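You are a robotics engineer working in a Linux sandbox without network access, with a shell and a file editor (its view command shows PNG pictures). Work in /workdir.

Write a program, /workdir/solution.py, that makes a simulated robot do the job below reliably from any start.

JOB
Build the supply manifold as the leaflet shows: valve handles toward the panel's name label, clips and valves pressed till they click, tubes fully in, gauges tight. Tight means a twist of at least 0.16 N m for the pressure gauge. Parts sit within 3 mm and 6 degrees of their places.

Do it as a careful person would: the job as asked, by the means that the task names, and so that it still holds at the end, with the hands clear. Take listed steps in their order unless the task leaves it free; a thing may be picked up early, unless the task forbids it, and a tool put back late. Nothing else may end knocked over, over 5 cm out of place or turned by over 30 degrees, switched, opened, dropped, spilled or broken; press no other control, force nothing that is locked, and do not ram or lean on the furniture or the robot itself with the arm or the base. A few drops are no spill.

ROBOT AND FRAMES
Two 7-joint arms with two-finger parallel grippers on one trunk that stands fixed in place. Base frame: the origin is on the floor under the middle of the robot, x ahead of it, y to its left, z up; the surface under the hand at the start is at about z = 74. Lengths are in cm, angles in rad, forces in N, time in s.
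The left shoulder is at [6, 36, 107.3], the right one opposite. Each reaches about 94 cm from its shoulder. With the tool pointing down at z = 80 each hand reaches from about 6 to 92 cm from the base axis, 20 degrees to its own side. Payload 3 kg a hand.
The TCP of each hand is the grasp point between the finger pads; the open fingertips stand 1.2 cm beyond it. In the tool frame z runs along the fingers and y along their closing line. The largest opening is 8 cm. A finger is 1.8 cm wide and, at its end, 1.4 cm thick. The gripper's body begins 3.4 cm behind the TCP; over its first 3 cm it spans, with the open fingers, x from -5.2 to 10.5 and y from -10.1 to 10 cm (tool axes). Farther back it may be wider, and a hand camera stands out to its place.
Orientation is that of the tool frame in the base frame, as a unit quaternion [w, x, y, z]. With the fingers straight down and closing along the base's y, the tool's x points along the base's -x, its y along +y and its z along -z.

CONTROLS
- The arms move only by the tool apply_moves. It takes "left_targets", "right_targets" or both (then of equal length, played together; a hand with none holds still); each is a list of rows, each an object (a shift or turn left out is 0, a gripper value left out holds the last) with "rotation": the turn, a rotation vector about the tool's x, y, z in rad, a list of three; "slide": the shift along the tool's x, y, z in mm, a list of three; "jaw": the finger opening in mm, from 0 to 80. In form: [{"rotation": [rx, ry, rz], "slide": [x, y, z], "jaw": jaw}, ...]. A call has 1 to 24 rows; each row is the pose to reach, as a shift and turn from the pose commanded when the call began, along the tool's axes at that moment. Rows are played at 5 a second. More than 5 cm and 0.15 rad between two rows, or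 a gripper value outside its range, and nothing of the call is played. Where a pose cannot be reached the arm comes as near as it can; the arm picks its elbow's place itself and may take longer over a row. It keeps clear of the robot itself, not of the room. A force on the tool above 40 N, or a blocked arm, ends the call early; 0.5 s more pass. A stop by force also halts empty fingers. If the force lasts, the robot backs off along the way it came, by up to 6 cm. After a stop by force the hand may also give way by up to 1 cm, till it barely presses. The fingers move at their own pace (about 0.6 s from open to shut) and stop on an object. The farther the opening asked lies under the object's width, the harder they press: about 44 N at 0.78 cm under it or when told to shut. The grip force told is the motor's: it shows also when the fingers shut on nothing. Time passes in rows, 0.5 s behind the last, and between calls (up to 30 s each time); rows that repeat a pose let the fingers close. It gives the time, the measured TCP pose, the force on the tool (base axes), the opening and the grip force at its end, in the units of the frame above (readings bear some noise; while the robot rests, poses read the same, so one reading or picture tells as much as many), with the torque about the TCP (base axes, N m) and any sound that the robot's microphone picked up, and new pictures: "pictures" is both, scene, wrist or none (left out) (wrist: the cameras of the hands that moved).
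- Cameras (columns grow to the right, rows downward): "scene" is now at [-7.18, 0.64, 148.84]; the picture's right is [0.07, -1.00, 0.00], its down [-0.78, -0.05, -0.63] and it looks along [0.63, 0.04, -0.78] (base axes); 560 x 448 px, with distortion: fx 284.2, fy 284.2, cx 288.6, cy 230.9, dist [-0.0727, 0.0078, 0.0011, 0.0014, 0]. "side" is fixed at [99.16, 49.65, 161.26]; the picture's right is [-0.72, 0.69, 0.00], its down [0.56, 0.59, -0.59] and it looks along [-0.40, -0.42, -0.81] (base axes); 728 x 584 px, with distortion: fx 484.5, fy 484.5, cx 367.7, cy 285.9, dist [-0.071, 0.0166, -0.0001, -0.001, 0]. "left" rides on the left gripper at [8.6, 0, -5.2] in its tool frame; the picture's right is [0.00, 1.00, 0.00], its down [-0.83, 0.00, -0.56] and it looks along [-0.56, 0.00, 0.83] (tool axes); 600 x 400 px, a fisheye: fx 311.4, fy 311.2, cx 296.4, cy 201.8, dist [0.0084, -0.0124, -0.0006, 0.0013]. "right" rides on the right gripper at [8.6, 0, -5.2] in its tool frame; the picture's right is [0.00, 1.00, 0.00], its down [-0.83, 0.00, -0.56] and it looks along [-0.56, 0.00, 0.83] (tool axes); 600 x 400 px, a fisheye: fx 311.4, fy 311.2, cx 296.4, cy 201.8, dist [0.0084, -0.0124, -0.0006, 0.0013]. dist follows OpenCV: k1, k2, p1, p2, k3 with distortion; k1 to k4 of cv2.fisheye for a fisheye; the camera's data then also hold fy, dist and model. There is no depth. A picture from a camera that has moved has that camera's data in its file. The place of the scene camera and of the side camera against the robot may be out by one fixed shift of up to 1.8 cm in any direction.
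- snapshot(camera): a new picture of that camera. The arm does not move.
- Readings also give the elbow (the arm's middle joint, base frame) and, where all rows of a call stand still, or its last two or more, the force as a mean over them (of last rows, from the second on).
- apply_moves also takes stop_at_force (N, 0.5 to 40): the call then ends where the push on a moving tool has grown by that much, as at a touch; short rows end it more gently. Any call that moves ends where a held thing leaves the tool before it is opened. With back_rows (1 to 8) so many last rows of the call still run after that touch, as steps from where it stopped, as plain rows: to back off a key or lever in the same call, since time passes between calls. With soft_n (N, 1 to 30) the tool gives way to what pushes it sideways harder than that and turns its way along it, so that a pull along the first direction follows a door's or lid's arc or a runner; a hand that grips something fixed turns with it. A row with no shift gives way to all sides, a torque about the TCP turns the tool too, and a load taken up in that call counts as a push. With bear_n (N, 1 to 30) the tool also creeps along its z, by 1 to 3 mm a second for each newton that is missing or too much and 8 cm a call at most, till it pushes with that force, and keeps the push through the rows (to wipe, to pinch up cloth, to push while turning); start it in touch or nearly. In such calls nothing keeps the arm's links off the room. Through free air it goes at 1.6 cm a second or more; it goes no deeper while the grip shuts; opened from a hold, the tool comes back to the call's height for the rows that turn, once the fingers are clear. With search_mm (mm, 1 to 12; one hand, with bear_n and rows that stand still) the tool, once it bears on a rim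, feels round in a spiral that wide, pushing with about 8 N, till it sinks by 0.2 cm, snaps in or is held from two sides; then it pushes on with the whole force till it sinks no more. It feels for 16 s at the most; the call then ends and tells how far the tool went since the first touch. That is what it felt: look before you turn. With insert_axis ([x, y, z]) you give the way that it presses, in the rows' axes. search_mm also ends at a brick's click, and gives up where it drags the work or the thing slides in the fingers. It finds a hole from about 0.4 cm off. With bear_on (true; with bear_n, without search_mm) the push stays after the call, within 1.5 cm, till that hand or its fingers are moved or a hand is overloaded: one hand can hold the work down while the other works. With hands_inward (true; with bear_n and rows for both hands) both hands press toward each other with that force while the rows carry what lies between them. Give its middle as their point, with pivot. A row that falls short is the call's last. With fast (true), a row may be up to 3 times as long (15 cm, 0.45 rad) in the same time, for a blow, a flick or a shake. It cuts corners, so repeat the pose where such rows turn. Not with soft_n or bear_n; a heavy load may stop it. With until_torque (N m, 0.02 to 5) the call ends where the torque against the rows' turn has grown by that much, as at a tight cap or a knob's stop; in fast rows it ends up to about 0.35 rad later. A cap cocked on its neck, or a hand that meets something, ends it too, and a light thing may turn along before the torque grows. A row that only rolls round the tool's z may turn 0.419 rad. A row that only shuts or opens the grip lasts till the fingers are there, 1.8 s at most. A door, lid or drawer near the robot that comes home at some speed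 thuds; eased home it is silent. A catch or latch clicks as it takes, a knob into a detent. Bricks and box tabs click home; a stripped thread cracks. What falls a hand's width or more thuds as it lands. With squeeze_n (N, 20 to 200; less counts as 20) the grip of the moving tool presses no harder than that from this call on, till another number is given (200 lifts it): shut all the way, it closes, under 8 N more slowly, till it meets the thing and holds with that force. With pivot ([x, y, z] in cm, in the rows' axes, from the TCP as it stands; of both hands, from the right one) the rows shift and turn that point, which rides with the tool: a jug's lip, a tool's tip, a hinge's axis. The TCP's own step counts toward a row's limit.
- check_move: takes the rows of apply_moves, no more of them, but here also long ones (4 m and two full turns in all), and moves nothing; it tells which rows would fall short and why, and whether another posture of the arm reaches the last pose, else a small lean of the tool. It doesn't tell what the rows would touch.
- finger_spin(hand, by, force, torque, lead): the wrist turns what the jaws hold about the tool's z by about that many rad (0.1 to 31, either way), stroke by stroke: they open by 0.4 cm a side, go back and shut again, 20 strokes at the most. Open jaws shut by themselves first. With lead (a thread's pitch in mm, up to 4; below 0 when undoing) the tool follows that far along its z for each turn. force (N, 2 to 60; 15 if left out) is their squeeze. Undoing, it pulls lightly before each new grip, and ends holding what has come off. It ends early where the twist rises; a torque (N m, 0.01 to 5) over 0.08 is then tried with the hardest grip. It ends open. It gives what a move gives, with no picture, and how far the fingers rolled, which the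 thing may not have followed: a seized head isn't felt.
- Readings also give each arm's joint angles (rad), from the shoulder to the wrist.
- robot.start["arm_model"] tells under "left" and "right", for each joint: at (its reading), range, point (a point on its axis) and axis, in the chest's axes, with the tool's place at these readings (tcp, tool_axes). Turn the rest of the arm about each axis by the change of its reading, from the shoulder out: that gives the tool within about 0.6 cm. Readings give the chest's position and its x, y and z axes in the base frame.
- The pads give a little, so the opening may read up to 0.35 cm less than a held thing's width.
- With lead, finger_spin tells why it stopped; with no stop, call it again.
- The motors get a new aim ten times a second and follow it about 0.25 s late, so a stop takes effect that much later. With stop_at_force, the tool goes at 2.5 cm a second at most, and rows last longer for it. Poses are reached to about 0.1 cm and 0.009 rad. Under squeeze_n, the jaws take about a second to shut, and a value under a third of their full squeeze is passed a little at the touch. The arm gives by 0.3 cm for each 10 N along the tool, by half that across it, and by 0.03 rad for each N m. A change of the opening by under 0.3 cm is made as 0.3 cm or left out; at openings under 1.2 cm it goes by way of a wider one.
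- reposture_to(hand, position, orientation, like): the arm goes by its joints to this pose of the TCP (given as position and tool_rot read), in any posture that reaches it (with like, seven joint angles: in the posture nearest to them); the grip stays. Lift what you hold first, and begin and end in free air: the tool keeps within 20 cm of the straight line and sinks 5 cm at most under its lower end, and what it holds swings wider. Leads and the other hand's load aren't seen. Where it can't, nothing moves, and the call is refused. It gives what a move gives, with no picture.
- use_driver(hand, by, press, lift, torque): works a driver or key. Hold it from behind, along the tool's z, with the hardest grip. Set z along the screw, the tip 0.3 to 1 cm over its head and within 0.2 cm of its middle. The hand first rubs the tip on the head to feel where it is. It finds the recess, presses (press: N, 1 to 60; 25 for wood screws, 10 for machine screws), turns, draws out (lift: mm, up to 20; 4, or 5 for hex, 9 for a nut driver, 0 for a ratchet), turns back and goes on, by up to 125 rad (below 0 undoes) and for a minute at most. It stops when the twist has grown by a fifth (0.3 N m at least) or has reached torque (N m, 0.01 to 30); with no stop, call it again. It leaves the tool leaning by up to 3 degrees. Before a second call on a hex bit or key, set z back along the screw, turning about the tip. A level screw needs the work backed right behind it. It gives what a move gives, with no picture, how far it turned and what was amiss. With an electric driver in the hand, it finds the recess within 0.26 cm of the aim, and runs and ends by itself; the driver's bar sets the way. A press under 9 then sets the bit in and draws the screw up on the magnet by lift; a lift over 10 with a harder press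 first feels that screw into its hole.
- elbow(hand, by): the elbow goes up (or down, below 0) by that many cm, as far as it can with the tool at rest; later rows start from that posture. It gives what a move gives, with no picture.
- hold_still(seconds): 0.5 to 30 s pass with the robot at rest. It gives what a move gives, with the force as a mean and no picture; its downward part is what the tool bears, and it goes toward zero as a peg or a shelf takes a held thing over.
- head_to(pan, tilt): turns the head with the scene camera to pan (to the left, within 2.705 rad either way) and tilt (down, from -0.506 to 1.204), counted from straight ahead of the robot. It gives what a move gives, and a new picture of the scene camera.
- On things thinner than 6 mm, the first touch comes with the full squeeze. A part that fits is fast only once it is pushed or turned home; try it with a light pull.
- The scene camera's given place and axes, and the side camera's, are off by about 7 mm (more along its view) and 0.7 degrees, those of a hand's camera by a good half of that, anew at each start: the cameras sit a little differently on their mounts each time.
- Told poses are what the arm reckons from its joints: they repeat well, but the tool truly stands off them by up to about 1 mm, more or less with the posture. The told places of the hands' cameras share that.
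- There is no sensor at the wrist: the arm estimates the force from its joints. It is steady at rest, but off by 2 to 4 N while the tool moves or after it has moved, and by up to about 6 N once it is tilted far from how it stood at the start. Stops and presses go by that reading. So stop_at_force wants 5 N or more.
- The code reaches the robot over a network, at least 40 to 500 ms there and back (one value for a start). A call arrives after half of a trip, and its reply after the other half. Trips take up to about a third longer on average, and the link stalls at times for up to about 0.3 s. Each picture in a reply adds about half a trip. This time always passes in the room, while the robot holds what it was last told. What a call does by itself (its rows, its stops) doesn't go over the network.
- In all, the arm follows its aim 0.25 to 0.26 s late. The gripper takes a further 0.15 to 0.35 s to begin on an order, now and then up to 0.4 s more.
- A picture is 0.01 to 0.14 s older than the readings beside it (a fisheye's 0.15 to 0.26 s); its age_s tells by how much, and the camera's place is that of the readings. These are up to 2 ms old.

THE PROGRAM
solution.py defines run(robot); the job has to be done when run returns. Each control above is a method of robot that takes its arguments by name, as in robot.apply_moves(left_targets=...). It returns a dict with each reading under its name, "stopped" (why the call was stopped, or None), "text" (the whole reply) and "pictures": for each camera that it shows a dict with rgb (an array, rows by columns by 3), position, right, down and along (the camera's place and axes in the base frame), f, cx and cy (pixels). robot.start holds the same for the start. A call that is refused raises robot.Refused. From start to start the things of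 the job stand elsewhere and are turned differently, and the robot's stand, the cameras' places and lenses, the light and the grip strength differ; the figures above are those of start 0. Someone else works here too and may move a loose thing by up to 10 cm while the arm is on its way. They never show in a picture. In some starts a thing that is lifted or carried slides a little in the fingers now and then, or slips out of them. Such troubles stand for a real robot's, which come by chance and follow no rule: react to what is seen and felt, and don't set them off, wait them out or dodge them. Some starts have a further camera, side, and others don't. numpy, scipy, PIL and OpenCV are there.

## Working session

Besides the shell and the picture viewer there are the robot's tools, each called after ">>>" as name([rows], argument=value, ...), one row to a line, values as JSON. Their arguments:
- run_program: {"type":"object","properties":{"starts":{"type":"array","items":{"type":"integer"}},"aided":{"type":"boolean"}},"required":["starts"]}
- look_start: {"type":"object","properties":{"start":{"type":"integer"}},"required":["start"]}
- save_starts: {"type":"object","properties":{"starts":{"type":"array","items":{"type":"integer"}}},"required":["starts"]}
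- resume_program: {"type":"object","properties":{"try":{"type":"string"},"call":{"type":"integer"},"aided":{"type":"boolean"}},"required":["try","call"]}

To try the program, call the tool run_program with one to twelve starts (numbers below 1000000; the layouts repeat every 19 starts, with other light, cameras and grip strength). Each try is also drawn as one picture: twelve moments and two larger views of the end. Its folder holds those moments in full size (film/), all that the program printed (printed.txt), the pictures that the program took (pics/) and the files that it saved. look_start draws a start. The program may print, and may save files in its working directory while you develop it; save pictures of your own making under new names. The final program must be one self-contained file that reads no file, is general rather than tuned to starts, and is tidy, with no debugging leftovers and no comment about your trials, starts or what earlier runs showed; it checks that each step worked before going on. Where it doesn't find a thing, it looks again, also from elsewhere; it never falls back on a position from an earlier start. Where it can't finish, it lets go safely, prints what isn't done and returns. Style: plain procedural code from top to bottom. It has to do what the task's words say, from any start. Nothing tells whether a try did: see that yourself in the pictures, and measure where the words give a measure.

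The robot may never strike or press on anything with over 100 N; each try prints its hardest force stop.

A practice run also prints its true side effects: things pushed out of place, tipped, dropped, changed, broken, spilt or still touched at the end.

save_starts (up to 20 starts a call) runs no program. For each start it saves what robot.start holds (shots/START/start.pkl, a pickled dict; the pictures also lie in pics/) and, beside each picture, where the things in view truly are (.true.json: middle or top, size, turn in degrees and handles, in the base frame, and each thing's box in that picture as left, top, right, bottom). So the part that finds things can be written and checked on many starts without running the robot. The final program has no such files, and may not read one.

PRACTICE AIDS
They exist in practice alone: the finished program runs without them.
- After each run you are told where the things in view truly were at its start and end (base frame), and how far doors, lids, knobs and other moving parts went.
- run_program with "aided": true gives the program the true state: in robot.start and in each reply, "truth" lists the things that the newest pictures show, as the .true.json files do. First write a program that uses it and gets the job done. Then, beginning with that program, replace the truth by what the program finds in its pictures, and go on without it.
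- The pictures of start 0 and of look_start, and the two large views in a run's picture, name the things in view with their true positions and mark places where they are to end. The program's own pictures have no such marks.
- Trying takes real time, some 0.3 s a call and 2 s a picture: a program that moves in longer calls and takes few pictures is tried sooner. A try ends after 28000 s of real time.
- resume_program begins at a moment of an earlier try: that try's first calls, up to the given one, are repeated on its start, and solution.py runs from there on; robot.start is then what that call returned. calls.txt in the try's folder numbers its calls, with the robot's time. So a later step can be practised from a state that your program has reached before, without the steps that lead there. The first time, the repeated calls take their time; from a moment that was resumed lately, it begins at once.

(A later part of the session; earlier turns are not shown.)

>>> run_program(starts=[414,411,437,439,441,442,444,447,448,450,453,455], aided=true)

```text
start 414: the program ran to its end; ended at 1803 s after 904 calls; force stops 0; side effects: none; picture: runs/022_start414/film.png
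truly, at the start (base frame, cm): manifold panel middle [51.2, -13.2, 77.4], turned 175.0 degrees; red ended header middle [53.3, 36.9, 77.5], turned -9.0 degrees; red tube middle [40.8, 26.0, 78.6], turned -99.0 degrees; red tube middle [47.7, 24.9, 78.6], turned -99.0 degrees; red tube middle [54.6, 23.7, 78.6], turned -99.0 degrees; blue ended header middle [52.6, -48.3, 77.5], turned 1.0 degrees; blue tube middle [41.9, -35.7, 78.6], turned -89.0 degrees; blue tube middle [48.9, -35.6, 78.6], turned -89.0 degrees; blue tube middle [55.9, -35.5, 78.6], turned -89.0 degrees; red handled valve middle [39.6, 32.5, 76.3], turned -55.0 degrees; red handled valve middle [37.4, 21.5, 76.1], turned -160.0 degrees; red handled valve middle [67.7, 25.5, 75.4], turned 176.0 degrees; pressure gauge middle [63.4, 19.0, 77.0], turned 12.0 degrees; bracket clip middle [45.7, 19.5, 75.5], turned -145.0 degrees; bracket clip middle [60.9, 28.3, 75.5], turned 1.0 degrees; blue handled valve middle [36.8, -41.5, 75.4], turned -4.0 degrees
truly, at the end (base frame, cm): manifold panel middle [51.2, -13.2, 77.4], turned 175.0 degrees; red ended header middle [50.7, -18.2, 79.4], turned 175.0 degrees; red tube middle [59.0, -18.9, 88.0], turned 96.0 degrees; red tube middle [53.6, -18.4, 88.0], turned -112.0 degrees; red tube middle [48.3, -17.9, 88.0], turned 68.0 degrees; blue ended header middle [51.5, -9.3, 79.4], turned 175.0 degrees; blue tube middle [59.9, -10.1, 88.0], turned 29.0 degrees; blue tube middle [49.1, -9.2, 88.0], turned 165.0 degrees; blue tube middle [54.5, -9.6, 88.0], turned 118.0 degrees; red handled valve middle [59.1, -18.3, 83.3], turned 170.0 degrees; red handled valve middle [53.7, -17.8, 83.2], turned 174.0 degrees; red handled valve middle [48.3, -17.3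, 83.3], turned 177.0 degrees; pressure gauge middle [42.7, -17.4, 82.3], turned -164.0 degrees; bracket clip middle [39.4, -8.3, 80.4], turned 175.0 degrees; bracket clip middle [38.6, -17.1, 80.4], turned 175.0 degrees; blue handled valve middle [60.0, -9.4, 83.3], turned 175.0 degrees
Setback: the right hand did not get to its aim (stopped in row 9 (right hand): the force on the tool changed by as much as was asked; the commanded pose now lies on the row's line, as far along as the tool got)
The manifold is built.
clock 1802.8 cpu 250 MB 380

start 411: the program ran to its end; ended at 2108 s after 924 calls; force stops 0; side effects: none; picture: runs/022_start411/film.png
truly, at the start (base frame, cm): manifold panel middle [62.1, -0.6, 77.4], turned 179.0 degrees; red ended header middle [61.0, 48.1, 77.5], turned 1.0 degrees; red tube middle [50.8, 35.1, 78.6], turned -89.0 degrees; red tube middle [57.8, 35.2, 78.6], turned -87.0 degrees; red tube middle [64.8, 35.4, 78.6], turned -89.0 degrees; blue ended header middle [62.0, -36.8, 77.5], turned 0.0 degrees; blue tube middle [51.5, -24.0, 78.6], turned -90.0 degrees; blue tube middle [58.5, -24.0, 78.6], turned -90.0 degrees; blue tube middle [65.5, -24.0, 78.6], turned -90.0 degrees; red handled valve middle [48.8, 30.8, 76.1], turned 168.0 degrees; red handled valve middle [70.7, 40.2, 76.2], turned -77.0 degrees; red handled valve middle [57.9, 38.3, 76.1], turned -112.0 degrees; pressure gauge middle [84.0, 34.1, 76.1], turned -140.0 degrees; bracket clip middle [55.4, 22.5, 74.6], turned 103.0 degrees; bracket clip middle [65.4, 30.2, 75.5], turned -89.0 degrees; blue handled valve middle [46.1, -29.3, 75.8], turned 168.0 degrees
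truly, at the end (base frame, cm): manifold panel middle [62.1, -0.7, 77.4], turned 179.0 degrees; red ended header middle [62.0, -5.7, 79.4], turned 179.0 degrees; red tube middle [70.4, -5.8, 88.0], turned -103.0 degrees; red tube middle [65.0, -5.7, 88.0], turned 139.0 degrees; red tube middle [59.6, -5.6, 88.0], turned 11.0 degrees; blue ended header middle [62.1, 3.2, 79.4], turned 179.0 degrees; blue tube middle [70.5, 3.0, 88.0], turned 76.0 degrees; blue tube middle [65.1, 3.1, 88.0], turned 80.0 degrees; blue tube middle [59.7, 3.2, 88.0], turned 58.0 degrees; red handled valve middle [65.0, -5.1, 83.2], turned -180.0 degrees; red handled valve middle [59.6, -5.0, 83.2], turned 179.0 degrees; red handled valve middle [70.4, -5.2, 83.2], turned -180.0 degrees; pressure gauge middle [54.1, 3.3, 82.3], turned 21.0 degrees; bracket clip middle [74.3, -5.9, 80.4], turned -1.0 degrees; bracket clip middle [49.9, -5.4, 80.4], turned 179.0 degrees; blue handled valve middle [59.7, 3.8, 83.3], turned 180.0 degrees
Setback: the right hand did not get to its aim (stopped in row 8 (right hand): the held thing left the tool; the commanded pose is now the measured one)
Setback: a clip is no longer where it was
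The manifold is built.
clock 2107.5 cpu 163 MB 365

start 437: the program ran to its end; ended at 1857 s after 986 calls; force stops 0; side effects: none; picture: runs/022_start437/film.png
truly, at the start (base frame, cm): manifold panel middle [55.8, -1.1, 77.4], turned 20.0 degrees; red ended header middle [67.4, 47.7, 75.5], turned -2.0 degrees; red tube middle [46.5, 27.0, 78.6], turned -90.0 degrees; red tube middle [53.5, 27.0, 78.6], turned -90.0 degrees; red tube middle [60.5, 27.0, 78.6], turned -90.0 degrees; blue ended header middle [57.0, -41.8, 77.5], turned 0.0 degrees; blue tube middle [46.5, -29.0, 78.6], turned -90.0 degrees; blue tube middle [53.5, -29.0, 78.6], turned -90.0 degrees; blue tube middle [60.5, -29.0, 78.6], turned -90.0 degrees; red handled valve middle [46.9, 42.5, 76.1], turned -149.0 degrees; red handled valve middle [73.0, 35.6, 75.4], turned 150.0 degrees; red handled valve middle [65.4, 31.5, 76.2], turned 22.0 degrees; pressure gauge middle [48.7, 21.0, 77.0], turned -16.0 degrees; bracket clip middle [73.4, 23.9, 75.1], turned 155.0 degrees; bracket clip middle [64.7, 23.7, 75.5], turned -170.0 degrees; blue handled valve middle [40.3, -20.0, 75.2], turned 150.0 degrees
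truly, at the end (base frame, cm): manifold panel middle [55.7, -2.0, 77.4], turned 20.0 degrees; red ended header middle [54.0, 2.7, 79.4], turned 20.0 degrees; red tube middle [46.1, -0.2, 88.0], turned 149.0 degrees; red tube middle [51.2, 1.7, 88.0], turned -119.0 degrees; red tube middle [56.2, 3.6, 88.0], turned -97.0 degrees; blue ended header middle [57.0, -5.6, 79.4], turned 20.0 degrees; blue tube middle [49.0, -8.5, 88.0], turned -66.0 degrees; blue tube middle [54.1, -6.7, 88.0], turned 114.0 degrees; blue tube middle [59.2, -4.8, 88.0], turned 32.0 degrees; red handled valve middle [51.4, 1.1, 83.2], turned 20.0 degrees; red handled valve middle [46.3, -0.8, 83.2], turned 20.0 degrees; red handled valve middle [56.4, 2.9, 83.2], turned 19.0 degrees; pressure gauge middle [64.5, -2.8, 82.3], turned 51.0 degrees; bracket clip middle [45.6, -9.8, 80.4], turned -161.0 degrees; bracket clip middle [65.5, 6.9, 80.4], turned -160.0 degrees; blue handled valve middle [49.3, -9.1, 83.3], turned 20.0 degrees
Setback: a valve is no longer where it was
Setback: the left hand did not get to its aim (stopped in row 4 (left hand): the held thing left the tool; the commanded pose is now the measured one)
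Setback: the valve does not click, so it has to be turned over
Setback: the right hand did not get to its aim (stopped in row 4 (right hand): the held thing left the tool; the commanded pose is now the measured one)
Setback: the valve does not click, so it has to be turned over
Setback: the right hand did not get to its aim (stopped in row 10 (right hand): the held thing left the tool; the commanded pose is now the measured one)
The manifold is built.
clock 1857.0 cpu 157 MB 362

start 439: the program ran to its end; ended at 1512 s after 761 calls; force stops 0; side effects: none; picture: runs/022_start439/film.png
truly, at the start (base frame, cm): manifold panel middle [56.7, -6.7, 77.4], turned -87.0 degrees; red ended header middle [55.9, 40.4, 77.0], turned 176.0 degrees; red tube middle [41.0, 21.6, 78.6], turned -89.0 degrees; red tube middle [48.0, 21.7, 78.6], turned -89.0 degrees; red tube middle [55.0, 21.8, 78.6], turned -89.0 degrees; blue ended header middle [52.2, -46.4, 77.5], turned 1.0 degrees; blue tube middle [41.4, -33.8, 78.6], turned -89.0 degrees; blue tube middle [48.4, -33.7, 78.6], turned -89.0 degrees; blue tube middle [55.4, -33.6, 78.6], turned -89.0 degrees; red handled valve middle [36.1, 26.4, 75.8], turned -165.0 degrees; red handled valve middle [58.6, 20.0, 76.1], turned 88.0 degrees; red handled valve middle [55.1, 30.6, 76.1], turned -159.0 degrees; pressure gauge middle [66.0, 19.7, 77.0], turned 115.0 degrees; bracket clip middle [41.0, 14.3, 75.5], turned -120.0 degrees; bracket clip middle [60.2, 14.4, 75.5], turned 85.0 degrees; blue handled valve middle [40.7, -23.0, 75.2], turned 99.0 degrees
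truly, at the end (base frame, cm): manifold panel middle [56.7, -6.7, 77.4], turned -87.0 degrees; red ended header middle [61.6, -6.5, 79.4], turned -87.0 degrees; red tube middle [61.5, -3.5, 88.0], turned -125.0 degrees; red tube middle [61.2, 1.9, 88.0], turned 149.0 degrees; red tube middle [61.8, -8.9, 88.0], turned 101.0 degrees; blue ended header middle [52.8, -6.8, 79.4], turned -87.0 degrees; blue tube middle [52.4, 1.5, 88.0], turned 24.0 degrees; blue tube middle [52.7, -3.9, 88.0], turned -49.0 degrees; blue tube middle [52.9, -9.2, 88.0], turned -4.0 degrees; red handled valve middle [60.8, -3.6, 83.2], turned -87.0 degrees; red handled valve middle [60.6, 1.9, 83.2], turned -90.0 degrees; red handled valve middle [61.1, -8.9, 83.3], turned -87.0 degrees; pressure gauge middle [53.2, -14.8, 82.3], turned 87.0 degrees; bracket clip middle [62.3, -18.6, 80.4], turned -86.0 degrees; bracket clip middle [61.0, 5.7, 80.4], turned 93.0 degrees; blue handled valve middle [51.8, 1.5, 83.3], turned -87.0 degrees
Setback: the left hand did not get to its aim (stopped in row 6 (left hand): the held thing left the tool; the commanded pose is now the measured one)
The manifold is built.
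clock 1511.8 cpu 128 MB 357

start 441: the program ran to its end; ended at 1755 s after 906 calls; force stops 0; side effects: none; picture: runs/022_start441/film.png
truly, at the start (base frame, cm): manifold panel middle [67.9, 7.0, 77.4], turned 173.0 degrees; red ended header middle [68.4, 44.5, 77.5], turned -2.0 degrees; red tube middle [57.4, 32.1, 78.6], turned -92.0 degrees; red tube middle [64.4, 31.8, 78.6], turned -92.0 degrees; red tube middle [71.4, 31.6, 78.6], turned -92.0 degrees; blue ended header middle [66.4, -35.9, 77.5], turned 0.0 degrees; blue tube middle [55.8, -23.2, 78.6], turned -90.0 degrees; blue tube middle [62.8, -23.1, 78.6], turned -90.0 degrees; blue tube middle [69.8, -23.1, 78.6], turned -90.0 degrees; red handled valve middle [65.1, 49.7, 75.6], turned 26.0 degrees; red handled valve middle [81.1, 25.7, 76.1], turned 117.0 degrees; red handled valve middle [67.6, 38.8, 76.1], turned 7.0 degrees; pressure gauge middle [76.5, 33.9, 77.0], turned -125.0 degrees; bracket clip middle [59.4, 23.4, 75.4], turned 28.0 degrees; bracket clip middle [52.0, 36.0, 75.3], turned -82.0 degrees; blue handled valve middle [66.0, -14.2, 76.0], turned 77.0 degrees
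truly, at the end (base frame, cm): manifold panel middle [67.9, 7.0, 77.4], turned 173.0 degrees; red ended header middle [67.2, 2.1, 79.4], turned 174.0 degrees; red tube middle [75.5, 1.2, 88.0], turned -39.0 degrees; red tube middle [70.2, 1.8, 88.0], turned 54.0 degrees; red tube middle [64.8, 2.4, 88.0], turned 134.0 degrees; blue ended header middle [68.2, 10.9, 79.4], turned 173.0 degrees; blue tube middle [65.8, 11.2, 88.0], turned 14.0 degrees; blue tube middle [71.2, 10.5, 88.0], turned 144.0 degrees; blue tube middle [76.5, 9.9, 88.0], turned 0.0 degrees; red handled valve middle [75.6, 1.8, 83.2], turned 175.0 degrees; red handled valve middle [70.3, 2.4, 83.2], turned 174.0 degrees; red handled valve middle [64.9, 3.0, 83.2], turned 175.0 degrees; pressure gauge middle [59.3, 3.0, 82.3], turned -179.0 degrees; bracket clip middle [55.2, 3.5, 80.4], turned -6.0 degrees; bracket clip middle [56.2, 12.2, 80.4], turned 174.0 degrees; blue handled valve middle [76.6, 10.6, 83.3], turned 174.0 degrees
Setback: the left hand did not get to its aim (stopped in row 7 (left hand): the held thing left the tool; the commanded pose is now the measured one)
Setback: the left hand did not get to its aim (stopped in row 4 (left hand): the held thing left the tool; the commanded pose is now the measured one)
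Setback: the right hand did not get to its aim (stopped in row 8 (right hand): the held thing left the tool; the commanded pose is now the measured one)
The manifold is built.
clock 1754.5 cpu 134 MB 365

start 442: the program ran to its end; ended at 1444 s after 775 calls; force stops 0; side effects: none; picture: runs/022_start442/film.png
truly, at the start (base frame, cm): manifold panel middle [67.8, 7.9, 77.4], turned -99.0 degrees; red ended header middle [64.0, 49.0, 77.5], turned 2.0 degrees; red tube middle [54.0, 35.8, 78.6], turned -88.0 degrees; red tube middle [61.0, 36.1, 78.6], turned -88.0 degrees; red tube middle [68.0, 36.4, 78.6], turned -88.0 degrees; blue ended header middle [56.5, -41.4, 77.5], turned -23.0 degrees; blue tube middle [50.7, -25.5, 78.6], turned -85.0 degrees; blue tube middle [57.6, -24.9, 78.6], turned -85.0 degrees; blue tube middle [64.6, -24.3, 78.6], turned -85.0 degrees; red handled valve middle [48.1, 42.7, 75.7], turned 172.0 degrees; red handled valve middle [72.6, 34.5, 76.1], turned -84.0 degrees; red handled valve middle [77.7, 32.8, 76.1], turned 152.0 degrees; pressure gauge middle [72.5, 42.9, 77.0], turned 104.0 degrees; bracket clip middle [66.4, 29.6, 75.5], turned 103.0 degrees; bracket clip middle [48.6, 33.1, 75.3], turned 129.0 degrees; blue handled valve middle [44.7, -30.9, 75.6], turned 132.0 degrees
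truly, at the end (base frame, cm): manifold panel middle [67.8, 7.9, 77.4], turned -99.0 degrees; red ended header middle [72.8, 7.1, 79.4], turned -99.0 degrees; red tube middle [74.1, 15.4, 88.0], turned -11.0 degrees; red tube middle [73.2, 10.1, 88.0], turned 156.0 degrees; red tube middle [72.4, 4.7, 88.0], turned -150.0 degrees; blue ended header middle [64.1, 8.4, 79.4], turned -99.0 degrees; blue tube middle [64.5, 11.4, 88.0], turned 62.0 degrees; blue tube middle [65.3, 16.7, 88.0], turned -42.0 degrees; blue tube middle [63.7, 6.0, 88.0], turned -27.0 degrees; red handled valve middle [71.8, 4.8, 83.2], turned -100.0 degrees; red handled valve middle [73.5, 15.5, 83.2], turned -100.0 degrees; red handled valve middle [72.6, 10.2, 83.2], turned -100.0 degrees; pressure gauge middle [71.5, -0.8, 82.3], turned 108.0 degrees; bracket clip middle [74.7, 19.2, 80.4], turned -99.0 degrees; bracket clip middle [62.2, -3.5, 80.4], turned 81.0 degrees; blue handled valve middle [63.9, 11.5, 83.3], turned -99.0 degrees
The manifold is built.
clock 1444.3 cpu 100 MB 357

start 444: the program ran to its end; ended at 1631 s after 855 calls; force stops 0; side effects: none; picture: runs/022_start444/film.png
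truly, at the start (base frame, cm): manifold panel middle [72.0, -12.6, 77.4], turned -88.0 degrees; red ended header middle [67.8, 33.6, 77.5], turned -171.0 degrees; red tube middle [55.7, 17.4, 78.6], turned -82.0 degrees; red tube middle [62.7, 18.4, 78.6], turned -82.0 degrees; red tube middle [69.6, 19.4, 78.6], turned -82.0 degrees; blue ended header middle [62.0, -52.4, 77.5], turned -171.0 degrees; blue tube middle [56.7, -41.0, 78.6], turned -86.0 degrees; blue tube middle [63.7, -40.5, 78.6], turned -86.0 degrees; blue tube middle [70.6, -40.0, 78.6], turned -86.0 degrees; red handled valve middle [51.2, 9.4, 75.4], turned 2.0 degrees; red handled valve middle [58.0, 11.8, 76.1], turned 148.0 degrees; red handled valve middle [49.9, 20.9, 75.4], turned 8.0 degrees; pressure gauge middle [89.7, 15.2, 76.1], turned -8.0 degrees; bracket clip middle [64.5, 12.7, 75.5], turned -18.0 degrees; bracket clip middle [76.2, 19.0, 75.5], turned 87.0 degrees; blue handled valve middle [53.4, -35.9, 76.1], turned -150.0 degrees
truly, at the end (base frame, cm): manifold panel middle [71.8, -12.7, 77.4], turned -88.0 degrees; red ended header middle [76.9, -12.6, 79.4], turned -88.0 degrees; red tube middle [76.9, -15.0, 88.0], turned -61.0 degrees; red tube middle [76.7, -9.6, 88.0], turned 138.0 degrees; red tube middle [76.6, -4.2, 88.0], turned -56.0 degrees; blue ended header middle [68.0, -12.9, 79.4], turned -88.0 degrees; blue tube middle [67.8, -4.6, 88.0], turned 88.0 degrees; blue tube middle [67.9, -9.9, 88.0], turned -49.0 degrees; blue tube middle [68.0, -15.3, 88.0], turned 26.0 degrees; red handled valve middle [76.3, -15.0, 83.2], turned -87.0 degrees; red handled valve middle [76.1, -9.6, 83.2], turned -88.0 degrees; red handled valve middle [75.9, -4.2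, 83.2], turned -89.0 degrees; pressure gauge middle [68.2, -20.9, 82.3], turned -103.0 degrees; bracket clip middle [67.7, -0.6, 80.4], turned 92.0 degrees; bracket clip middle [68.4, -25.0, 80.4], turned -88.0 degrees; blue handled valve middle [67.1, -4.6, 83.3], turned -88.0 degrees
Setback: the left hand did not get to its aim (stopped in row 8 (left hand): the held thing left the tool; the commanded pose is now the measured one)
The manifold is built.
clock 1631.1 cpu 129 MB 369

start 447: the program ran to its end; ended at 2129 s after 905 calls; force stops 1, the hardest at 40 N; side effects: none; picture: runs/022_start447/film.png
truly, at the start (base frame, cm): manifold panel middle [56.4, 1.7, 77.4], turned 173.0 degrees; red ended header middle [56.0, 40.0, 77.5], turned 2.0 degrees; red tube middle [45.9, 26.9, 78.6], turned -88.0 degrees; red tube middle [52.9, 27.1, 78.6], turned -88.0 degrees; red tube middle [59.9, 27.3, 78.6], turned -88.0 degrees; blue ended header middle [57.0, -41.8, 77.5], turned 0.0 degrees; blue tube middle [46.5, -29.0, 78.6], turned -90.0 degrees; blue tube middle [53.5, -29.0, 78.6], turned -90.0 degrees; blue tube middle [60.5, -29.0, 78.6], turned -90.0 degrees; red handled valve middle [64.2, 18.5, 75.8], turned -101.0 degrees; red handled valve middle [61.9, 33.3, 76.3], turned 122.0 degrees; red handled valve middle [62.7, 45.9, 75.2], turned 82.0 degrees; pressure gauge middle [67.1, 26.6, 77.0], turned 83.0 degrees; bracket clip middle [53.0, 18.2, 75.3], turned 126.0 degrees; bracket clip middle [73.4, 30.8, 74.6], turned 9.0 degrees; blue handled valve middle [60.7, -24.6, 76.1], turned -57.0 degrees
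truly, at the end (base frame, cm): manifold panel middle [56.4, 1.7, 77.4], turned 173.0 degrees; red ended header middle [55.7, -3.3, 79.4], turned 173.0 degrees; red tube middle [58.7, -3.7, 88.0], turned -148.0 degrees; red tube middle [64.0, -4.3, 88.0], turned 74.0 degrees; red tube middle [53.3, -3.0, 88.0], turned 140.0 degrees; blue ended header middle [56.8, 5.5, 79.4], turned 173.0 degrees; blue tube middle [65.1, 4.5, 88.0], turned -3.0 degrees; blue tube middle [59.8, 5.2, 88.0], turned -120.0 degrees; blue tube middle [54.4, 5.8, 88.0], turned 149.0 degrees; red handled valve middle [53.4, -2.3, 83.2], turned 174.0 degrees; red handled valve middle [64.1, -3.6, 83.2], turned 173.0 degrees; red handled valve middle [58.8, -3.0, 83.2], turned 172.0 degrees; pressure gauge middle [47.8, -2.3, 82.3], turned -52.0 degrees; bracket clip middle [69.0, 4.0, 80.4], turned 173.0 degrees; bracket clip middle [67.9, -4.7, 80.4], turned -7.0 degrees; blue handled valve middle [54.5, 6.5, 83.3], turned 173.0 degrees
Setback: the left hand did not get to its aim (it fell short)
Setback: no clear way for the left hand
Setback: no clear way for the left hand
Setback: no clear way for the left hand
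Setback: no clear way for the right hand
Setback: a tube is no longer where it was
Setback: the right hand did not get to its aim (stopped in row 2 (right hand): the force on the tool changed by as much as was asked; the commanded pose now lies on the row's line, as far along as the tool got)
The manifold is built.
clock 2128.9 cpu 340 MB 374

start 448: the program ran to its end; ended at 1500 s after 757 calls; force stops 0; side effects: none; picture: runs/022_start448/film.png
truly, at the start (base frame, cm): manifold panel middle [56.9, 1.1, 77.4], turned -14.0 degrees; red ended header middle [60.2, 43.5, 77.5], turned 5.0 degrees; red tube middle [46.5, 26.6, 78.6], turned -86.0 degrees; red tube middle [53.5, 27.1, 78.6], turned -86.0 degrees; red tube middle [60.5, 27.6, 78.6], turned -86.0 degrees; blue ended header middle [57.4, -42.6, 77.5], turned 3.0 degrees; blue tube middle [46.3, -30.3, 78.6], turned -87.0 degrees; blue tube middle [53.3, -30.0, 78.6], turned -87.0 degrees; blue tube middle [60.3, -29.6, 78.6], turned -87.0 degrees; red handled valve middle [55.0, 34.9, 76.3], turned 167.0 degrees; red handled valve middle [49.8, 17.9, 75.8], turned -69.0 degrees; red handled valve middle [69.7, 25.7, 76.1], turned -132.0 degrees; pressure gauge middle [71.1, 34.5, 77.0], turned 26.0 degrees; bracket clip middle [42.9, 21.7, 75.5], turned 126.0 degrees; bracket clip middle [62.0, 35.9, 75.5], turned 23.0 degrees; blue handled valve middle [40.9, -36.6, 75.4], turned -16.0 degrees
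truly, at the end (base frame, cm): manifold panel middle [56.9, 1.1, 77.4], turned -14.0 degrees; red ended header middle [58.0, 5.9, 79.4], turned -14.0 degrees; red tube middle [49.9, 8.0, 88.0], turned -112.0 degrees; red tube middle [55.1, 6.7, 88.0], turned -33.0 degrees; red tube middle [60.3, 5.4, 88.0], turned -151.0 degrees; blue ended header middle [56.0, -2.7, 79.4], turned -14.0 degrees; blue tube middle [47.8, -0.7, 88.0], turned -66.0 degrees; blue tube middle [53.1, -2.0, 88.0], turned 101.0 degrees; blue tube middle [58.3, -3.2, 88.0], turned 56.0 degrees; red handled valve middle [55.0, 6.0, 83.2], turned -14.0 degrees; red handled valve middle [49.7, 7.4, 83.2], turned -17.0 degrees; red handled valve middle [60.2, 4.7, 83.2], turned -15.0 degrees; pressure gauge middle [65.8, 4.0, 82.3], turned 78.0 degrees; bracket clip middle [44.2, 0.3, 80.4], turned 166.0 degrees; bracket clip middle [46.3, 8.9, 80.4], turned 166.0 degrees; blue handled valve middle [47.7, -1.3, 83.3], turned -15.0 degrees
Setback: a clip is no longer where it was
The manifold is built.
clock 1500.2 cpu 115 MB 377

start 450: the program ran to its end; ended at 1955 s after 869 calls; force stops 0; side effects: none; picture: runs/022_start450/film.png
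truly, at the start (base frame, cm): manifold panel middle [65.7, 7.6, 77.4], turned 179.0 degrees; red ended header middle [73.5, 47.7, 77.5], turned -4.0 degrees; red tube middle [56.5, 32.0, 78.6], turned -90.0 degrees; red tube middle [63.5, 32.0, 78.6], turned -90.0 degrees; red tube middle [70.5, 32.0, 78.6], turned -90.0 degrees; blue ended header middle [63.1, -40.0, 77.5], turned 161.0 degrees; blue tube middle [55.4, -26.4, 78.6], turned -88.0 degrees; blue tube middle [62.4, -26.1, 78.6], turned -88.0 degrees; blue tube middle [69.4, -25.8, 78.6], turned -88.0 degrees; red handled valve middle [83.8, 39.4, 75.5], turned -1.0 degrees; red handled valve middle [77.1, 32.2, 76.1], turned -30.0 degrees; red handled valve middle [69.2, 37.3, 76.3], turned -114.0 degrees; pressure gauge middle [85.3, 15.1, 76.1], turned 18.0 degrees; bracket clip middle [63.7, 23.4, 75.3], turned -71.0 degrees; bracket clip middle [50.6, 34.9, 75.1], turned 148.0 degrees; blue handled valve middle [55.1, -32.5, 77.8], turned -88.0 degrees
truly, at the end (base frame, cm): manifold panel middle [65.7, 7.6, 77.4], turned 179.0 degrees; red ended header middle [65.5, 2.5, 79.4], turned 179.0 degrees; red tube middle [73.8, 2.4, 88.0], turned -92.0 degrees; red tube middle [68.4, 2.5, 88.0], turned -102.0 degrees; red tube middle [63.0, 2.6, 88.0], turned -100.0 degrees; blue ended header middle [65.7, 11.4, 79.4], turned 179.0 degrees; blue tube middle [74.0, 11.2, 88.0], turned -111.0 degrees; blue tube middle [68.6, 11.2, 88.0], turned -82.0 degrees; blue tube middle [63.2, 11.4, 88.0], turned -78.0 degrees; red handled valve middle [68.5, 3.1, 83.2], turned 180.0 degrees; red handled valve middle [63.1, 3.3, 83.2], turned 178.0 degrees; red handled valve middle [73.9, 3.0, 83.2],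 turned 179.0 degrees; pressure gauge middle [57.5, 2.7, 82.3], turned 166.0 degrees; bracket clip middle [78.0, 11.1, 80.4], turned -1.0 degrees; bracket clip middle [53.6, 11.7, 80.4], turned -2.0 degrees; blue handled valve middle [74.1, 11.8, 83.3], turned 177.0 degrees
Setback: a gauge is no longer where it was
Setback: the valve does not click, so it has to be turned over
Setback: the left hand did not get to its aim (stopped in row 4 (left hand): the held thing left the tool; the commanded pose is now the measured one)
The manifold is built.
clock 1954.5 cpu 121 MB 375

start 453: the program ran to its end; ended at 1709 s after 777 calls; force stops 0; side effects: none; picture: runs/022_start453/film.png
truly, at the start (base frame, cm): manifold panel middle [66.5, 9.6, 77.4], turned -92.0 degrees; red ended header middle [60.5, 54.3, 77.4], turned 172.0 degrees; red tube middle [51.8, 37.4, 78.6], turned -89.0 degrees; red tube middle [58.8, 37.5, 78.6], turned -89.0 degrees; red tube middle [65.8, 37.6, 78.6], turned -89.0 degrees; blue ended header middle [55.6, -35.3, 77.5], turned 172.0 degrees; blue tube middle [51.2, -19.6, 78.6], turned -87.0 degrees; blue tube middle [58.2, -19.2, 78.6], turned -87.0 degrees; blue tube middle [65.2, -18.8, 78.6], turned -87.0 degrees; red handled valve middle [68.1, 46.4, 76.1], turned -86.0 degrees; red handled valve middle [76.3, 37.9, 76.1], turned 174.0 degrees; red handled valve middle [47.4, 38.0, 76.1], turned -102.0 degrees; pressure gauge middle [76.1, 44.9, 77.0], turned 62.0 degrees; bracket clip middle [49.5, 27.9, 74.6], turned 79.0 degrees; bracket clip middle [69.2, 30.2, 75.5], turned 75.0 degrees; blue handled valve middle [56.0, -26.7, 76.1], turned -132.0 degrees
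truly, at the end (base frame, cm): manifold panel middle [66.5, 9.6, 77.4], turned -92.0 degrees; red ended header middle [71.5, 9.5, 79.4], turned -92.0 degrees; red tube middle [71.8, 17.9, 88.0], turned 25.0 degrees; red tube middle [71.6, 12.5, 88.0], turned 130.0 degrees; red tube middle [71.4, 7.1, 88.0], turned 100.0 degrees; blue ended header middle [62.7, 9.7, 79.4], turned -92.0 degrees; blue tube middle [62.8, 12.8, 88.0], turned -5.0 degrees; blue tube middle [62.9, 18.1, 88.0], turned -20.0 degrees; blue tube middle [62.6, 7.4, 88.0], turned -75.0 degrees; red handled valve middle [70.8, 7.1, 83.2], turned -91.0 degrees; red handled valve middle [71.0, 12.5, 83.2], turned -92.0 degrees; red handled valve middle [71.1, 17.9, 83.3], turned -93.0 degrees; pressure gauge middle [71.2, 1.5, 82.3], turned 127.0 degrees; bracket clip middle [63.1, 21.9, 80.4], turned -92.0 degrees; bracket clip middle [71.9, 21.6, 80.4], turned 88.0 degrees; blue handled valve middle [62.3, 18.2, 83.3], turned -92.0 degrees
The manifold is built.
clock 1708.7 cpu 121 MB 361

start 455: the program ran to its end; ended at 2223 s after 957 calls; force stops 0; side effects: none; picture: runs/022_start455/film.png
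truly, at the start (base frame, cm): manifold panel middle [56.1, -1.0, 77.4], turned -8.0 degrees; red ended header middle [56.9, 47.1, 77.3], turned -12.0 degrees; red tube middle [48.2, 30.3, 78.6], turned -94.0 degrees; red tube middle [55.2, 29.8, 78.6], turned -94.0 degrees; red tube middle [62.1, 29.3, 78.6], turned -94.0 degrees; blue ended header middle [55.8, -39.8, 77.5], turned -2.0 degrees; blue tube middle [45.7, -26.7, 78.6], turned -92.0 degrees; blue tube middle [52.7, -26.9, 78.6], turned -92.0 degrees; blue tube middle [59.7, -27.1, 78.6], turned -92.0 degrees; red handled valve middle [53.7, 37.9, 76.3], turned -75.0 degrees; red handled valve middle [54.8, 24.4, 76.1], turned -50.0 degrees; red handled valve middle [62.0, 35.3, 77.8], turned -94.0 degrees; pressure gauge middle [70.0, 33.2, 77.0], turned -94.0 degrees; bracket clip middle [69.4, 22.9, 75.5], turned -84.0 degrees; bracket clip middle [41.8, 30.1, 74.9], turned -178.0 degrees; blue handled valve middle [40.6, -19.1, 75.4], turned -27.0 degrees
truly, at the end (base frame, cm): manifold panel middle [56.1, -1.0, 77.4], turned -8.0 degrees; red ended header middle [56.7, 4.0, 79.4], turned -8.0 degrees; red tube middle [48.4, 5.1, 88.0], turned -125.0 degrees; red tube middle [53.7, 4.4, 88.0], turned 55.0 degrees; red tube middle [59.1, 3.6, 88.0], turned -82.0 degrees; blue ended header middle [55.6, -4.7, 79.4], turned -8.0 degrees; blue tube middle [52.6, -4.4, 88.0], turned -65.0 degrees; blue tube middle [47.2, -3.6, 88.0], turned -155.0 degrees; blue tube middle [58.0, -5.0, 88.0], turned -91.0 degrees; red handled valve middle [53.7, 3.7, 83.2], turned -7.0 degrees; red handled valve middle [48.3, 4.4, 83.3], turned -7.0 degrees; red handled valve middle [59.0, 3.0, 83.3], turned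 -7.0 degrees; pressure gauge middle [63.5, -5.8, 82.3], turned -44.0 degrees; bracket clip middle [43.5, -3.1, 80.4], turned 171.0 degrees; bracket clip middle [67.7, -6.4, 80.4], turned -8.0 degrees; blue handled valve middle [52.5, -5.0, 83.3], turned -9.0 degrees
Setback: the clip does not click, so it has to be turned over
Setback: the left hand did not get to its aim (stopped in row 5 (left hand): the held thing left the tool; the commanded pose is now the measured one)
Setback: the valve does not click, so it has to be turned over
The manifold is built.
clock 2222.9 cpu 167 MB 380
```

```bash
cd /workdir; grep -v '^  #' runs/022_start414/log.txt | grep -E '^(sits_on_seat|mount:|fit_held: valve|push_in|line_up|!!)' | awk '/fit_held: valve/{last=$0;next} /line_up/{print last; next} {print}' | sed -n '/valve/,$p' | grep -E 'valve|T\[err' | cut -c1-230 | head -40
```

```text
fit_held: valve sup 0.73 moved in tool [-0.   -0.02  0.04] r[-0.6  0.5 -0.1] now [ 48.24 -17.8   85.62] r[  1.5   0.2 174.9] T[err [-0.03  0.04 -0.02] dyaw -2 tilt 1/3 z 85.6]
sits_on_seat: True sup 0.73/78 off [0.05 0.07 0.09] r[ 0.8 -0.8  1.7] T[err [-0.08 -0.08  0.08] dyaw -0 tilt 1/2 z 83.3] panel T[err [-0.07  0.09 -0.01] dyaw -0 tilt 0/0 z 77.4]
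mount: DONE valve off seat [0. 0. 0.] r[0. 0. 0.] in panel [2.46 5.   9.26] r[0. 0. 0.] t=823.7
fit_held: valve sup 0.76 moved in tool [-0.02 -0.   -0.01] r[ 0.1 -0.1 -0.2] now [ 53.58 -18.33  85.58] r[ -0.3   0.3 174.8] T[err [0.04 0.05 0.02] dyaw 1 tilt 0/1 z 85.6]
sits_on_seat: True sup 0.72/75 off [0.1  0.12 0.11] r[ 0.9  0.4 -1.1] T[err [-0.13 -0.01  0.1 ] dyaw -0 tilt 1/1 z 83.3] panel T[err [-0.07  0.12 -0.  ] dyaw -0 tilt 0/0 z 77.4]
mount: DONE valve off seat [0. 0. 0.] r[0. 0. 0.] in panel [-2.94  5.03  9.25] r[0. 0. 0.] t=887.4
fit_held: valve sup 0.75 moved in tool [-0.   -0.01  0.  ] r[-0.2  0.1 -0.5] now [ 59.   -18.87  85.65] r[  0.1  -0.5 175.1] T[err [ 0.16  0.01 -0.05] dyaw 5 tilt 0/2 z 85.6]
sits_on_seat: True sup 0.63/76 off [-0.06  0.03 -0.05] r[ 1.4  0.5 -3.6] T[err [-0.01  0.09 -0.02] dyaw 1 tilt 1/2 z 83.3] panel T[err [-0.03  0.1   0.02] dyaw -0 tilt 0/0 z 77.4]
mount: DONE valve off seat [0. 0. 0.] r[0. 0. 0.] in panel [-8.35  4.98  9.27] r[0. 0. 0.] t=953.8
fit_held: valve sup 0.71 moved in tool [ 0.02  0.03 -0.02] r[ 0.9 -0.3  7. ] now [ 59.03 -18.85  83.3 ] r[ -0.    0.7 168.1] T[err [0.07 0.07 0.  ] dyaw -2 tilt 0/2 z 83.3]
sits_on_seat: True sup 0.92/53 off [ 0.09  0.09 -0.02] r[0.3 0.1 0. ] T[err [-0.05 -0.02 -0.03] dyaw 107 tilt 0/0 z 88.0] panel T[err [-0.03  0.09 -0.03] dyaw -0 tilt 0/0 z 77.4]
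fit_held: valve sup 0.71 moved in tool [ 0.02  0.03 -0.02] r[ 0.9 -0.3  7. ] now [ 59.03 -18.85  83.3 ] r[ -0.    0.7 168.1] T[err [0.07 0.07 0.  ] dyaw -2 tilt 0/2 z 83.3]
sits_on_seat: True sup 0.91/53 off [-0.06  0.05 -0.08] r[-0.1  0.1 -0.2] T[err [-0.02  0.09 -0.03] dyaw -73 tilt 0/0 z 88.0] panel T[err [-0.05  0.02  0.02] dyaw -0 tilt 0/0 z 77.4]
fit_held: valve sup 0.71 moved in tool [ 0.02  0.03 -0.02] r[ 0.9 -0.3  7. ] now [ 59.03 -18.85  83.3 ] r[ -0.    0.7 168.1] T[err [0.07 0.07 0.  ] dyaw -2 tilt 0/2 z 83.3]
sits_on_seat: True sup 0.92/51 off [ 0.08  0.01 -0.02] r[ 0.3 -0.2 -0.2] T[err [-0.1   0.09  0.02] dyaw 79 tilt 0/0 z 88.0] panel T[err [-0.06  0.09  0.02] dyaw -0 tilt 0/0 z 77.4]
fit_held: valve sup 0.85 moved in tool [ 0.06  0.06 -0.04] r[ 0.1 -1.   0. ] now [49.37 -9.16 85.63] r[  0.9   1.4 175.1] T?
sits_on_seat: True sup 0.84/97 off [ 0.09 -0.02 -0.16] r[ 0.7 -0.7  0.5] T? panel T[err [ 0.16  0.04 -0.01] dyaw -0 tilt 0/0 z 77.4]
mount: DONE valve off seat [0. 0. 0.] r[0. 0. 0.] in panel [ 2.3  -3.8   9.27] r[0. 0. 0.] t=1434.4
fit_held: valve sup 0.78 moved in tool [ 0.06 -0.01 -0.04] r[-0.5  0.9  0.5] now [54.44 -9.64 85.68] r[  0.4   1.5 174.3] T?
sits_on_seat: True sup 0.73/63 off [-0.    0.03  0.02] r[ 2.1 -1.9  0.1] T? panel T[err [-0.08  0.05 -0.  ] dyaw -0 tilt 0/0 z 77.4]
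mount: DONE valve off seat [0. 0. 0.] r[0. 0. 0.] in panel [-3.03 -3.82  9.28] r[0. 0. 0.] t=1534.6
fit_held: valve sup 0.80 moved in tool [-0.05 -0.01 -0.02] r[-0.  -0.  -0.2] now [ 59.84 -10.11  85.64] r[ -0.1  -0.3 174.9] T[err [-0.05  0.05  0.06] dyaw -0 tilt 0/1 z 85.7]
sits_on_seat: True sup 0.75/87 off [-0.04  0.03 -0.08] r[ 1.6 -1.6  0.2] T[err [-0.02 -0.01 -0.07] dyaw 0 tilt 2/1 z 83.3] panel T[err [-0.01  0.05  0.  ] dyaw -0 tilt 0/0 z 77.4]
mount: DONE valve off seat [0. 0. 0.] r[0. 0. 0.] in panel [-8.38 -3.89  9.28] r[0. 0. 0.] t=1644.5
fit_held: valve sup 0.86 moved in tool [0.06 0.01 0.02] r[-0.3 -2.6  0.5] now [ 59.9  -10.08  83.22] r[  2.4   2.5 174.4] T[err [-0.05 -0.    0.1 ] dyaw -1 tilt 2/1 z 83.3]
sits_on_seat: True sup 0.92/49 off [ 0.15 -0.   -0.17] r[-0.2  0.3 -0. ] T[err [-0.1   0.04 -0.15] dyaw 10 tilt 0/0 z 88.0] panel T[err [-0.05  0.04 -0.  ] dyaw -0 tilt 0/0 z 77.4]
fit_held: valve sup 0.86 moved in tool [0.06 0.01 0.02] r[-0.3 -2.6  0.5] now [ 59.9  -10.08  83.22] r[  2.4   2.5 174.4] T[err [-0.05 -0.    0.1 ] dyaw -1 tilt 2/1 z 83.3]
sits_on_seat: True sup 0.79/42 off [ 0.22  0.05 -0.13] r[-0.1  0.1  0. ] T[err [-0.09  0.04 -0.12] dyaw 57 tilt 0/0 z 88.0] panel T[err [-0.08  0.09 -0.01] dyaw -0 tilt 0/0 z 77.4]
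fit_held: valve sup 0.86 moved in tool [0.06 0.01 0.02] r[-0.3 -2.6  0.5] now [ 59.9  -10.08  83.22] r[  2.4   2.5 174.4] T[err [-0.05 -0.    0.1 ] dyaw -1 tilt 2/1 z 83.3]
sits_on_seat: True sup 0.91/47 off [-0.04  0.07 -0.14] r[-0.3 -0.9  0.1] T[err [-0.06  0.08 -0.13] dyaw 146 tilt 1/0 z 88.0] panel T[err [-0.05  0.09 -0.02] dyaw -0 tilt 0/0 z 77.4]
```

```bash
cd /workdir && grep -v '^  #' runs/022_start437/log.txt | awk '/^fit_panel/{ if ($0 !~ /moved \[ ?-?0\.0?[0-9]? +-?0\.0?[0-9]? /) print NR": "$0; next} /^(!!|mount:|== check)/{print NR": "$0}' | cut -c1-170 | head -70
```

```text
27: == checkpoint 69
43: fit_panel: sup 0.86/238 moved [-0.32 -0.76  0.01] r[ 0.  -0.   0.4]
45: mount: DONE header off seat [0. 0. 0.] r[0. 0. 0.] in panel [0.   5.   4.28] r[0. 0. 0.] t=210.0
46: == checkpoint 109
52: fit_panel: sup 0.91/53 moved [ 0.22  0.04 -0.1 ] r[-0.  0.  0.]
54: fit_panel: sup 0.88/97 moved [-0.21 -0.09  0.07] r[-0.   0.   0.1]
62: mount: DONE header off seat [0. 0. 0.] r[0. 0. 0.] in panel [ 0.   -3.8   4.28] r[0. 0. 0.] t=242.8
63: == checkpoint 130
79: mount: DONE clip off seat [0. 0. 0.] r[0. 0. 0.] in panel [-12.2    5.     6.33] r[0. 0. 0.] t=273.2
80: == checkpoint 153
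96: mount: DONE clip off seat [0. 0. 0.] r[0. 0. 0.] in panel [12.2   5.    6.33] r[0. 0. 0.] t=308.4
97: == checkpoint 181
113: mount: DONE clip off seat [0. 0. 0.] r[0. 0. 0.] in panel [-12.2   -3.8    6.33] r[0. 0. 0.] t=340.1
114: == checkpoint 206
128: mount: DONE clip off seat [0. 0. 0.] r[0. 0. 0.] in panel [12.2  -3.8   6.33] r[0. 0. 0.] t=370.2
129: == checkpoint 228
135: fit_panel: sup 0.89/158 moved [-0.12  0.07 -0.02] r[ 0.1  0.  -0. ]
149: mount: DONE gauge off seat [0. 0. 0.] r[0. 0. 0.] in panel [7.91 4.95 8.17] r[0. 0. 0.] t=540.4
150: == checkpoint 257
156: fit_panel: sup 0.80/325 moved [-0.06 -0.16 -0.03] r[-0.  0.  0.]
170: mount: DONE gauge off seat [0. 0. 0.] r[0. 0. 0.] in panel [ 8.06 -3.73  8.17] r[0. 0. 0.] t=680.7
171: == checkpoint 284
197: !! pick: a valve is no longer where it was
198: !! advance: a valve is no longer where it was
203: == checkpoint 332
220: !! travel: the left hand did not get to its aim (stopped in row 4 (left hand): the held thing left the tool; the commanded pose is now the measured one)
221: !! hand_over: the left hand did not get to its aim (stopped in row 4 (left hand): the held thing left the tool; the commanded pose is now the measured one)
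222: !! bring_within_grasp: the left hand did not get to its aim (stopped in row 4 (left hand): the held thing left the tool; the commanded pose is now the measured one)
223: !! advance: the left hand did not get to its aim (stopped in row 4 (left hand): the held thing left the tool; the commanded pose is now the measured one)
228: == checkpoint 371
247: !! mount: the valve does not click, so it has to be turned over
248: !! advance: the valve does not click, so it has to be turned over
249: == checkpoint 402
259: fit_panel: sup 0.87/172 moved [-0.16 -0.03 -0.02] r[-0. -0.  0.]
275: mount: DONE valve off seat [0. 0. 0.] r[0. 0. 0.] in panel [2.37 5.04 9.26] r[0. 0. 0.] t=953.5
276: == checkpoint 444
299: mount: DONE valve off seat [0. 0. 0.] r[0. 0. 0.] in panel [-3.04  5.03  9.26] r[0. 0. 0.] t=1019.6
300: == checkpoint 485
320: mount: DONE valve off seat [0. 0. 0.] r[0. 0. 0.] in panel [-8.41  4.99  9.28] r[0. 0. 0.] t=1088.2
321: == checkpoint 525
327: fit_panel: sup 0.63/156 moved [ 0.21  0.02 -0.03] r[-0.  -0.  -0.2]
340: mount: DONE tube off seat [0. 0. 0.] r[0. 0. 0.] in panel [ 2.32  5.15 13.97] r[0. 0. 0.] t=1133.7
341: == checkpoint 556
360: mount: DONE tube off seat [0. 0. 0.] r[0. 0. 0.] in panel [-2.96  5.04 13.97] r[0. 0. 0.] t=1175.3
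361: == checkpoint 585
377: mount: DONE tube off seat [0. 0. 0.] r[0. 0. 0.] in panel [-8.3   5.   13.98] r[0. 0. 0.] t=1214.5
378: == checkpoint 610
420: mount: DONE valve off seat [0. 0. 0.] r[0. 0. 0.] in panel [ 2.37 -3.85  9.27] r[0. 0. 0.] t=1349.0
421: == checkpoint 682
430: == checkpoint 703
437: !! travel: the right hand did not get to its aim (stopped in row 4 (right hand): the held thing left the tool; the commanded pose is now the measured one)
438: !! hand_over: the right hand did not get to its aim (stopped in row 4 (right hand): the held thing left the tool; the commanded pose is now the measured one)
439: !! bring_within_grasp: the right hand did not get to its aim (stopped in row 4 (right hand): the held thing left the tool; the commanded pose is now the measured one
440: !! advance: the right hand did not get to its aim (stopped in row 4 (right hand): the held thing left the tool; the commanded pose is now the measured one)
445: == checkpoint 727
451: fit_panel: sup 0.77/246 moved [-0.21 -0.01  0.  ] r[0.  0.1 0. ]
464: !! mount: the valve does not click, so it has to be turned over
465: !! advance: the valve does not click, so it has to be turned over
466: == checkpoint 756
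489: mount: DONE valve off seat [0. 0. 0.] r[0. 0. 0.] in panel [-3.11 -3.82  9.27] r[0. 0. 0.] t=1549.6
490: == checkpoint 800
499: == checkpoint 820
519: mount: DONE valve off seat [0. 0. 0.] r[0. 0. 0.] in panel [-8.46 -3.84  9.26] r[0. 0. 0.] t=1658.3
520: == checkpoint 858
526: !! travel: the right hand did not get to its aim (stopped in row 10 (right hand): the held thing left the tool; the commanded pose is now the measured one)
527: !! line_up: the right hand did not get to its aim (stopped in row 10 (right hand): the held thing left the tool; the commanded pose is now the measured one)
528: !! mount: the right hand did not get to its aim (stopped in row 10 (right hand): the held thing left the tool; the commanded pose is now the measured one)
529: !! advance: the right hand did not get to its aim (stopped in row 10 (right hand): the held thing left the tool; the commanded pose is now the measured one)
530: fit_panel: sup 0.75/1119 moved [ 0.11 -0.02  0.01] r[ 0.1 -0.  -0. ]
534: == checkpoint 884
```

```bash
cd /workdir && awk '/== checkpoint 69/{p=1} /== checkpoint 109/{p=0} p' runs/022_start437/log.txt | tail -26 | sed 's/ q=\[[^]]*\]//' | cut -c1-300
```

```text
  #94 167.4 apply l 13r [-108.6 -186.9  -87.8] 1.45 j-1  -> p=[46.78, 16.44, 103.02] F=[0.9, 2.5, -2.7] M=[-0.34, 0.19, 0.17] o=3.8 g=0.0 ap=29 | 
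  #95 170.5 apply l 13r [ 181.4  -95.4 -103.4] 1.45 j-1  -> p=[36.95, 36.0, 110.03] F=[1.8, -1.8, -1.3] M=[0.23, 0.21, 0.02] o=3.8 g=0.1 ap=44 | 
hand_over: DONE
  #96 174.0 apply r 14r [  82.5 -181.4   39.7] 1.49 j-1  -> p=[60.91, 2.64, 98.07] F=[-0.8, 0.0, -3.3] M=[0.15, -0.46, 0.07] o=3.0 g=27.9 ap=28 | 
  #97 177.5 apply r 14r [-3.  -9.4 71.6] 1.34 j-1  -> p=[57.94, 4.93, 91.91] F=[-0.3, 1.4, -2.9] M=[-0.09, -0.25, -0.01] o=3.0 g=28.4 ap=14 | 
  #98 179.1 repos r  {'position': [57.94, 4.93, 91.91], 'orientation': [-0.13, -0.17, 0.98, -0.03], 'like': [0.65, 0.66, 0.0, 1.47, 0.07, 1.28, 0.27]} -> p=[57.98, 4.88, 91.87] F=[-1.1, 2.1, -2.8] M=[-0.27, -0.45, 0.0] o=3.0 g=27.9 ap=16 | 
  #99 look right pic 100
fit_panel: sup 0.86/184 moved [-0.05  0.03 -0.14] r[ 0.1 -0.  -0. ]
fit_held: header sup 0.82 moved in tool [-0.01 -0.02  0.03] r[ 0.1 -0.1  0. ] now [54.12  3.54 91.64] r[-0.4 -0.  19.7] T[err [-0.04  0.03  0.01] dyaw -0 tilt 0/0 z 92.8]
  #100 183.5 apply r 19r [-23.3   2.   86. ] 0.01 j-1 {'stop_at_force': 9} -> p=[57.94, 5.05, 83.03] F=[0.8, 1.7, -2.8] M=[-0.31, -0.19, 0.29] o=3.0 g=28.2 ap=18 | 
  #101 look right pic 102
fit_panel: sup 0.84/198 moved [0.01 0.02 0.05] r[0. 0. 0.]
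fit_held: header sup 0.78 moved in tool [-0.    0.02  0.03] r[-0.1  0.2 -0. ] now [54.08  3.7  82.77] r[-0.1  0.1 20. ] T[err [-0.01  0.1  -0.03] dyaw -0 tilt 0/0 z 83.9]
line_up: DONE
  #102 186.4 apply r 15r [-11.8   0.2  43.4] 0.0 j-1 {'stop_at_force': 8} -> p=[57.91, 5.02, 80.64] F=[-0.3, 0.8, -4.0] M=[-0.13, -0.33, 0.08] o=3.0 g=28.0 ap=18 | stopped in row 11 (right hand): the force on the tool changed by as much as was asked; the commanded pose now lies on the row's line, as
  #103 203.7 apply r 15r [0. 0. 0.] 0.0 j-1 {'bear_n': 10, 'search_mm': 4, 'insert_axis': [-0.27, 0.0, 0.96]} -> p=[57.77, 4.08, 78.53] F=[-0.32, 1.71, 3.5] M=[-0.3, -0.07, -0.06] o=3.0 g=27.8 ap=19 | the right tool went since the first touch: [-0.19, -0.99, -0.13]
  #104 204.7 apply r 2r [ 1.1  0.3 -3.9] 0.0 j-1  -> p=[57.75, 4.06, 78.53] F=[3.5, 6.2, 0.4] M=[-0.2, -0.31, -0.12] o=3.0 g=28.0 ap=19 | 
  #105 205.6 apply r 2r [-0.2  0.4 -1.2] 0.0 j-1  -> p=[57.75, 4.06, 78.55] F=[2.6, 5.0, -2.1] M=[-0.17, -0.1, -0.1] o=3.0 g=27.8 ap=19 | 
  #106 look right pic 107
fit_held: header sup 0.80 moved in tool [-0.03 -0.02 -0.05] r[ 0.2 -1.   0. ] now [53.94  2.69 78.3 ] r[ 0.1 -0.4 20.1] T[err [0.02 0.11 0.06] dyaw 0 tilt 0/0 z 79.5]
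  #107 208.1 apply r 5r [0. 0. 0.] 0.0 j38.0  -> p=[57.75, 4.06, 78.54] F=[1.62, 1.2, 3.14] M=[-0.16, 0.0, 0.01] o=3.8 g=0.1 ap=19 | 
  #108 210.0 apply r 7r [  0.   0. -50.] 0.0 j-1  -> p=[59.09, 4.41, 83.5] F=[0.1, -1.1, -0.4] M=[-0.09, -0.04, -0.17] o=3.8 g=0.0 ap=19 | 
  #109 look right pic 110
fit_panel: sup 0.86/238 moved [-0.32 -0.76  0.01] r[ 0.  -0.   0.4]
sits_on_seat: True sup 0.85/150 off [-0.12 -0.08  0.03] r[-0.3  0.6  0. ] T[err [-0.09  0.13  0.06] dyaw 0 tilt 1/0 z 79.5] panel T[err [-0.1   0.14  0.05] dyaw 0 tilt 0/0 z 77.4]
mount: DONE header off seat [0. 0. 0.] r[0. 0. 0.] in panel [0.   5.   4.28] r[0. 0. 0.] t=210.0
```

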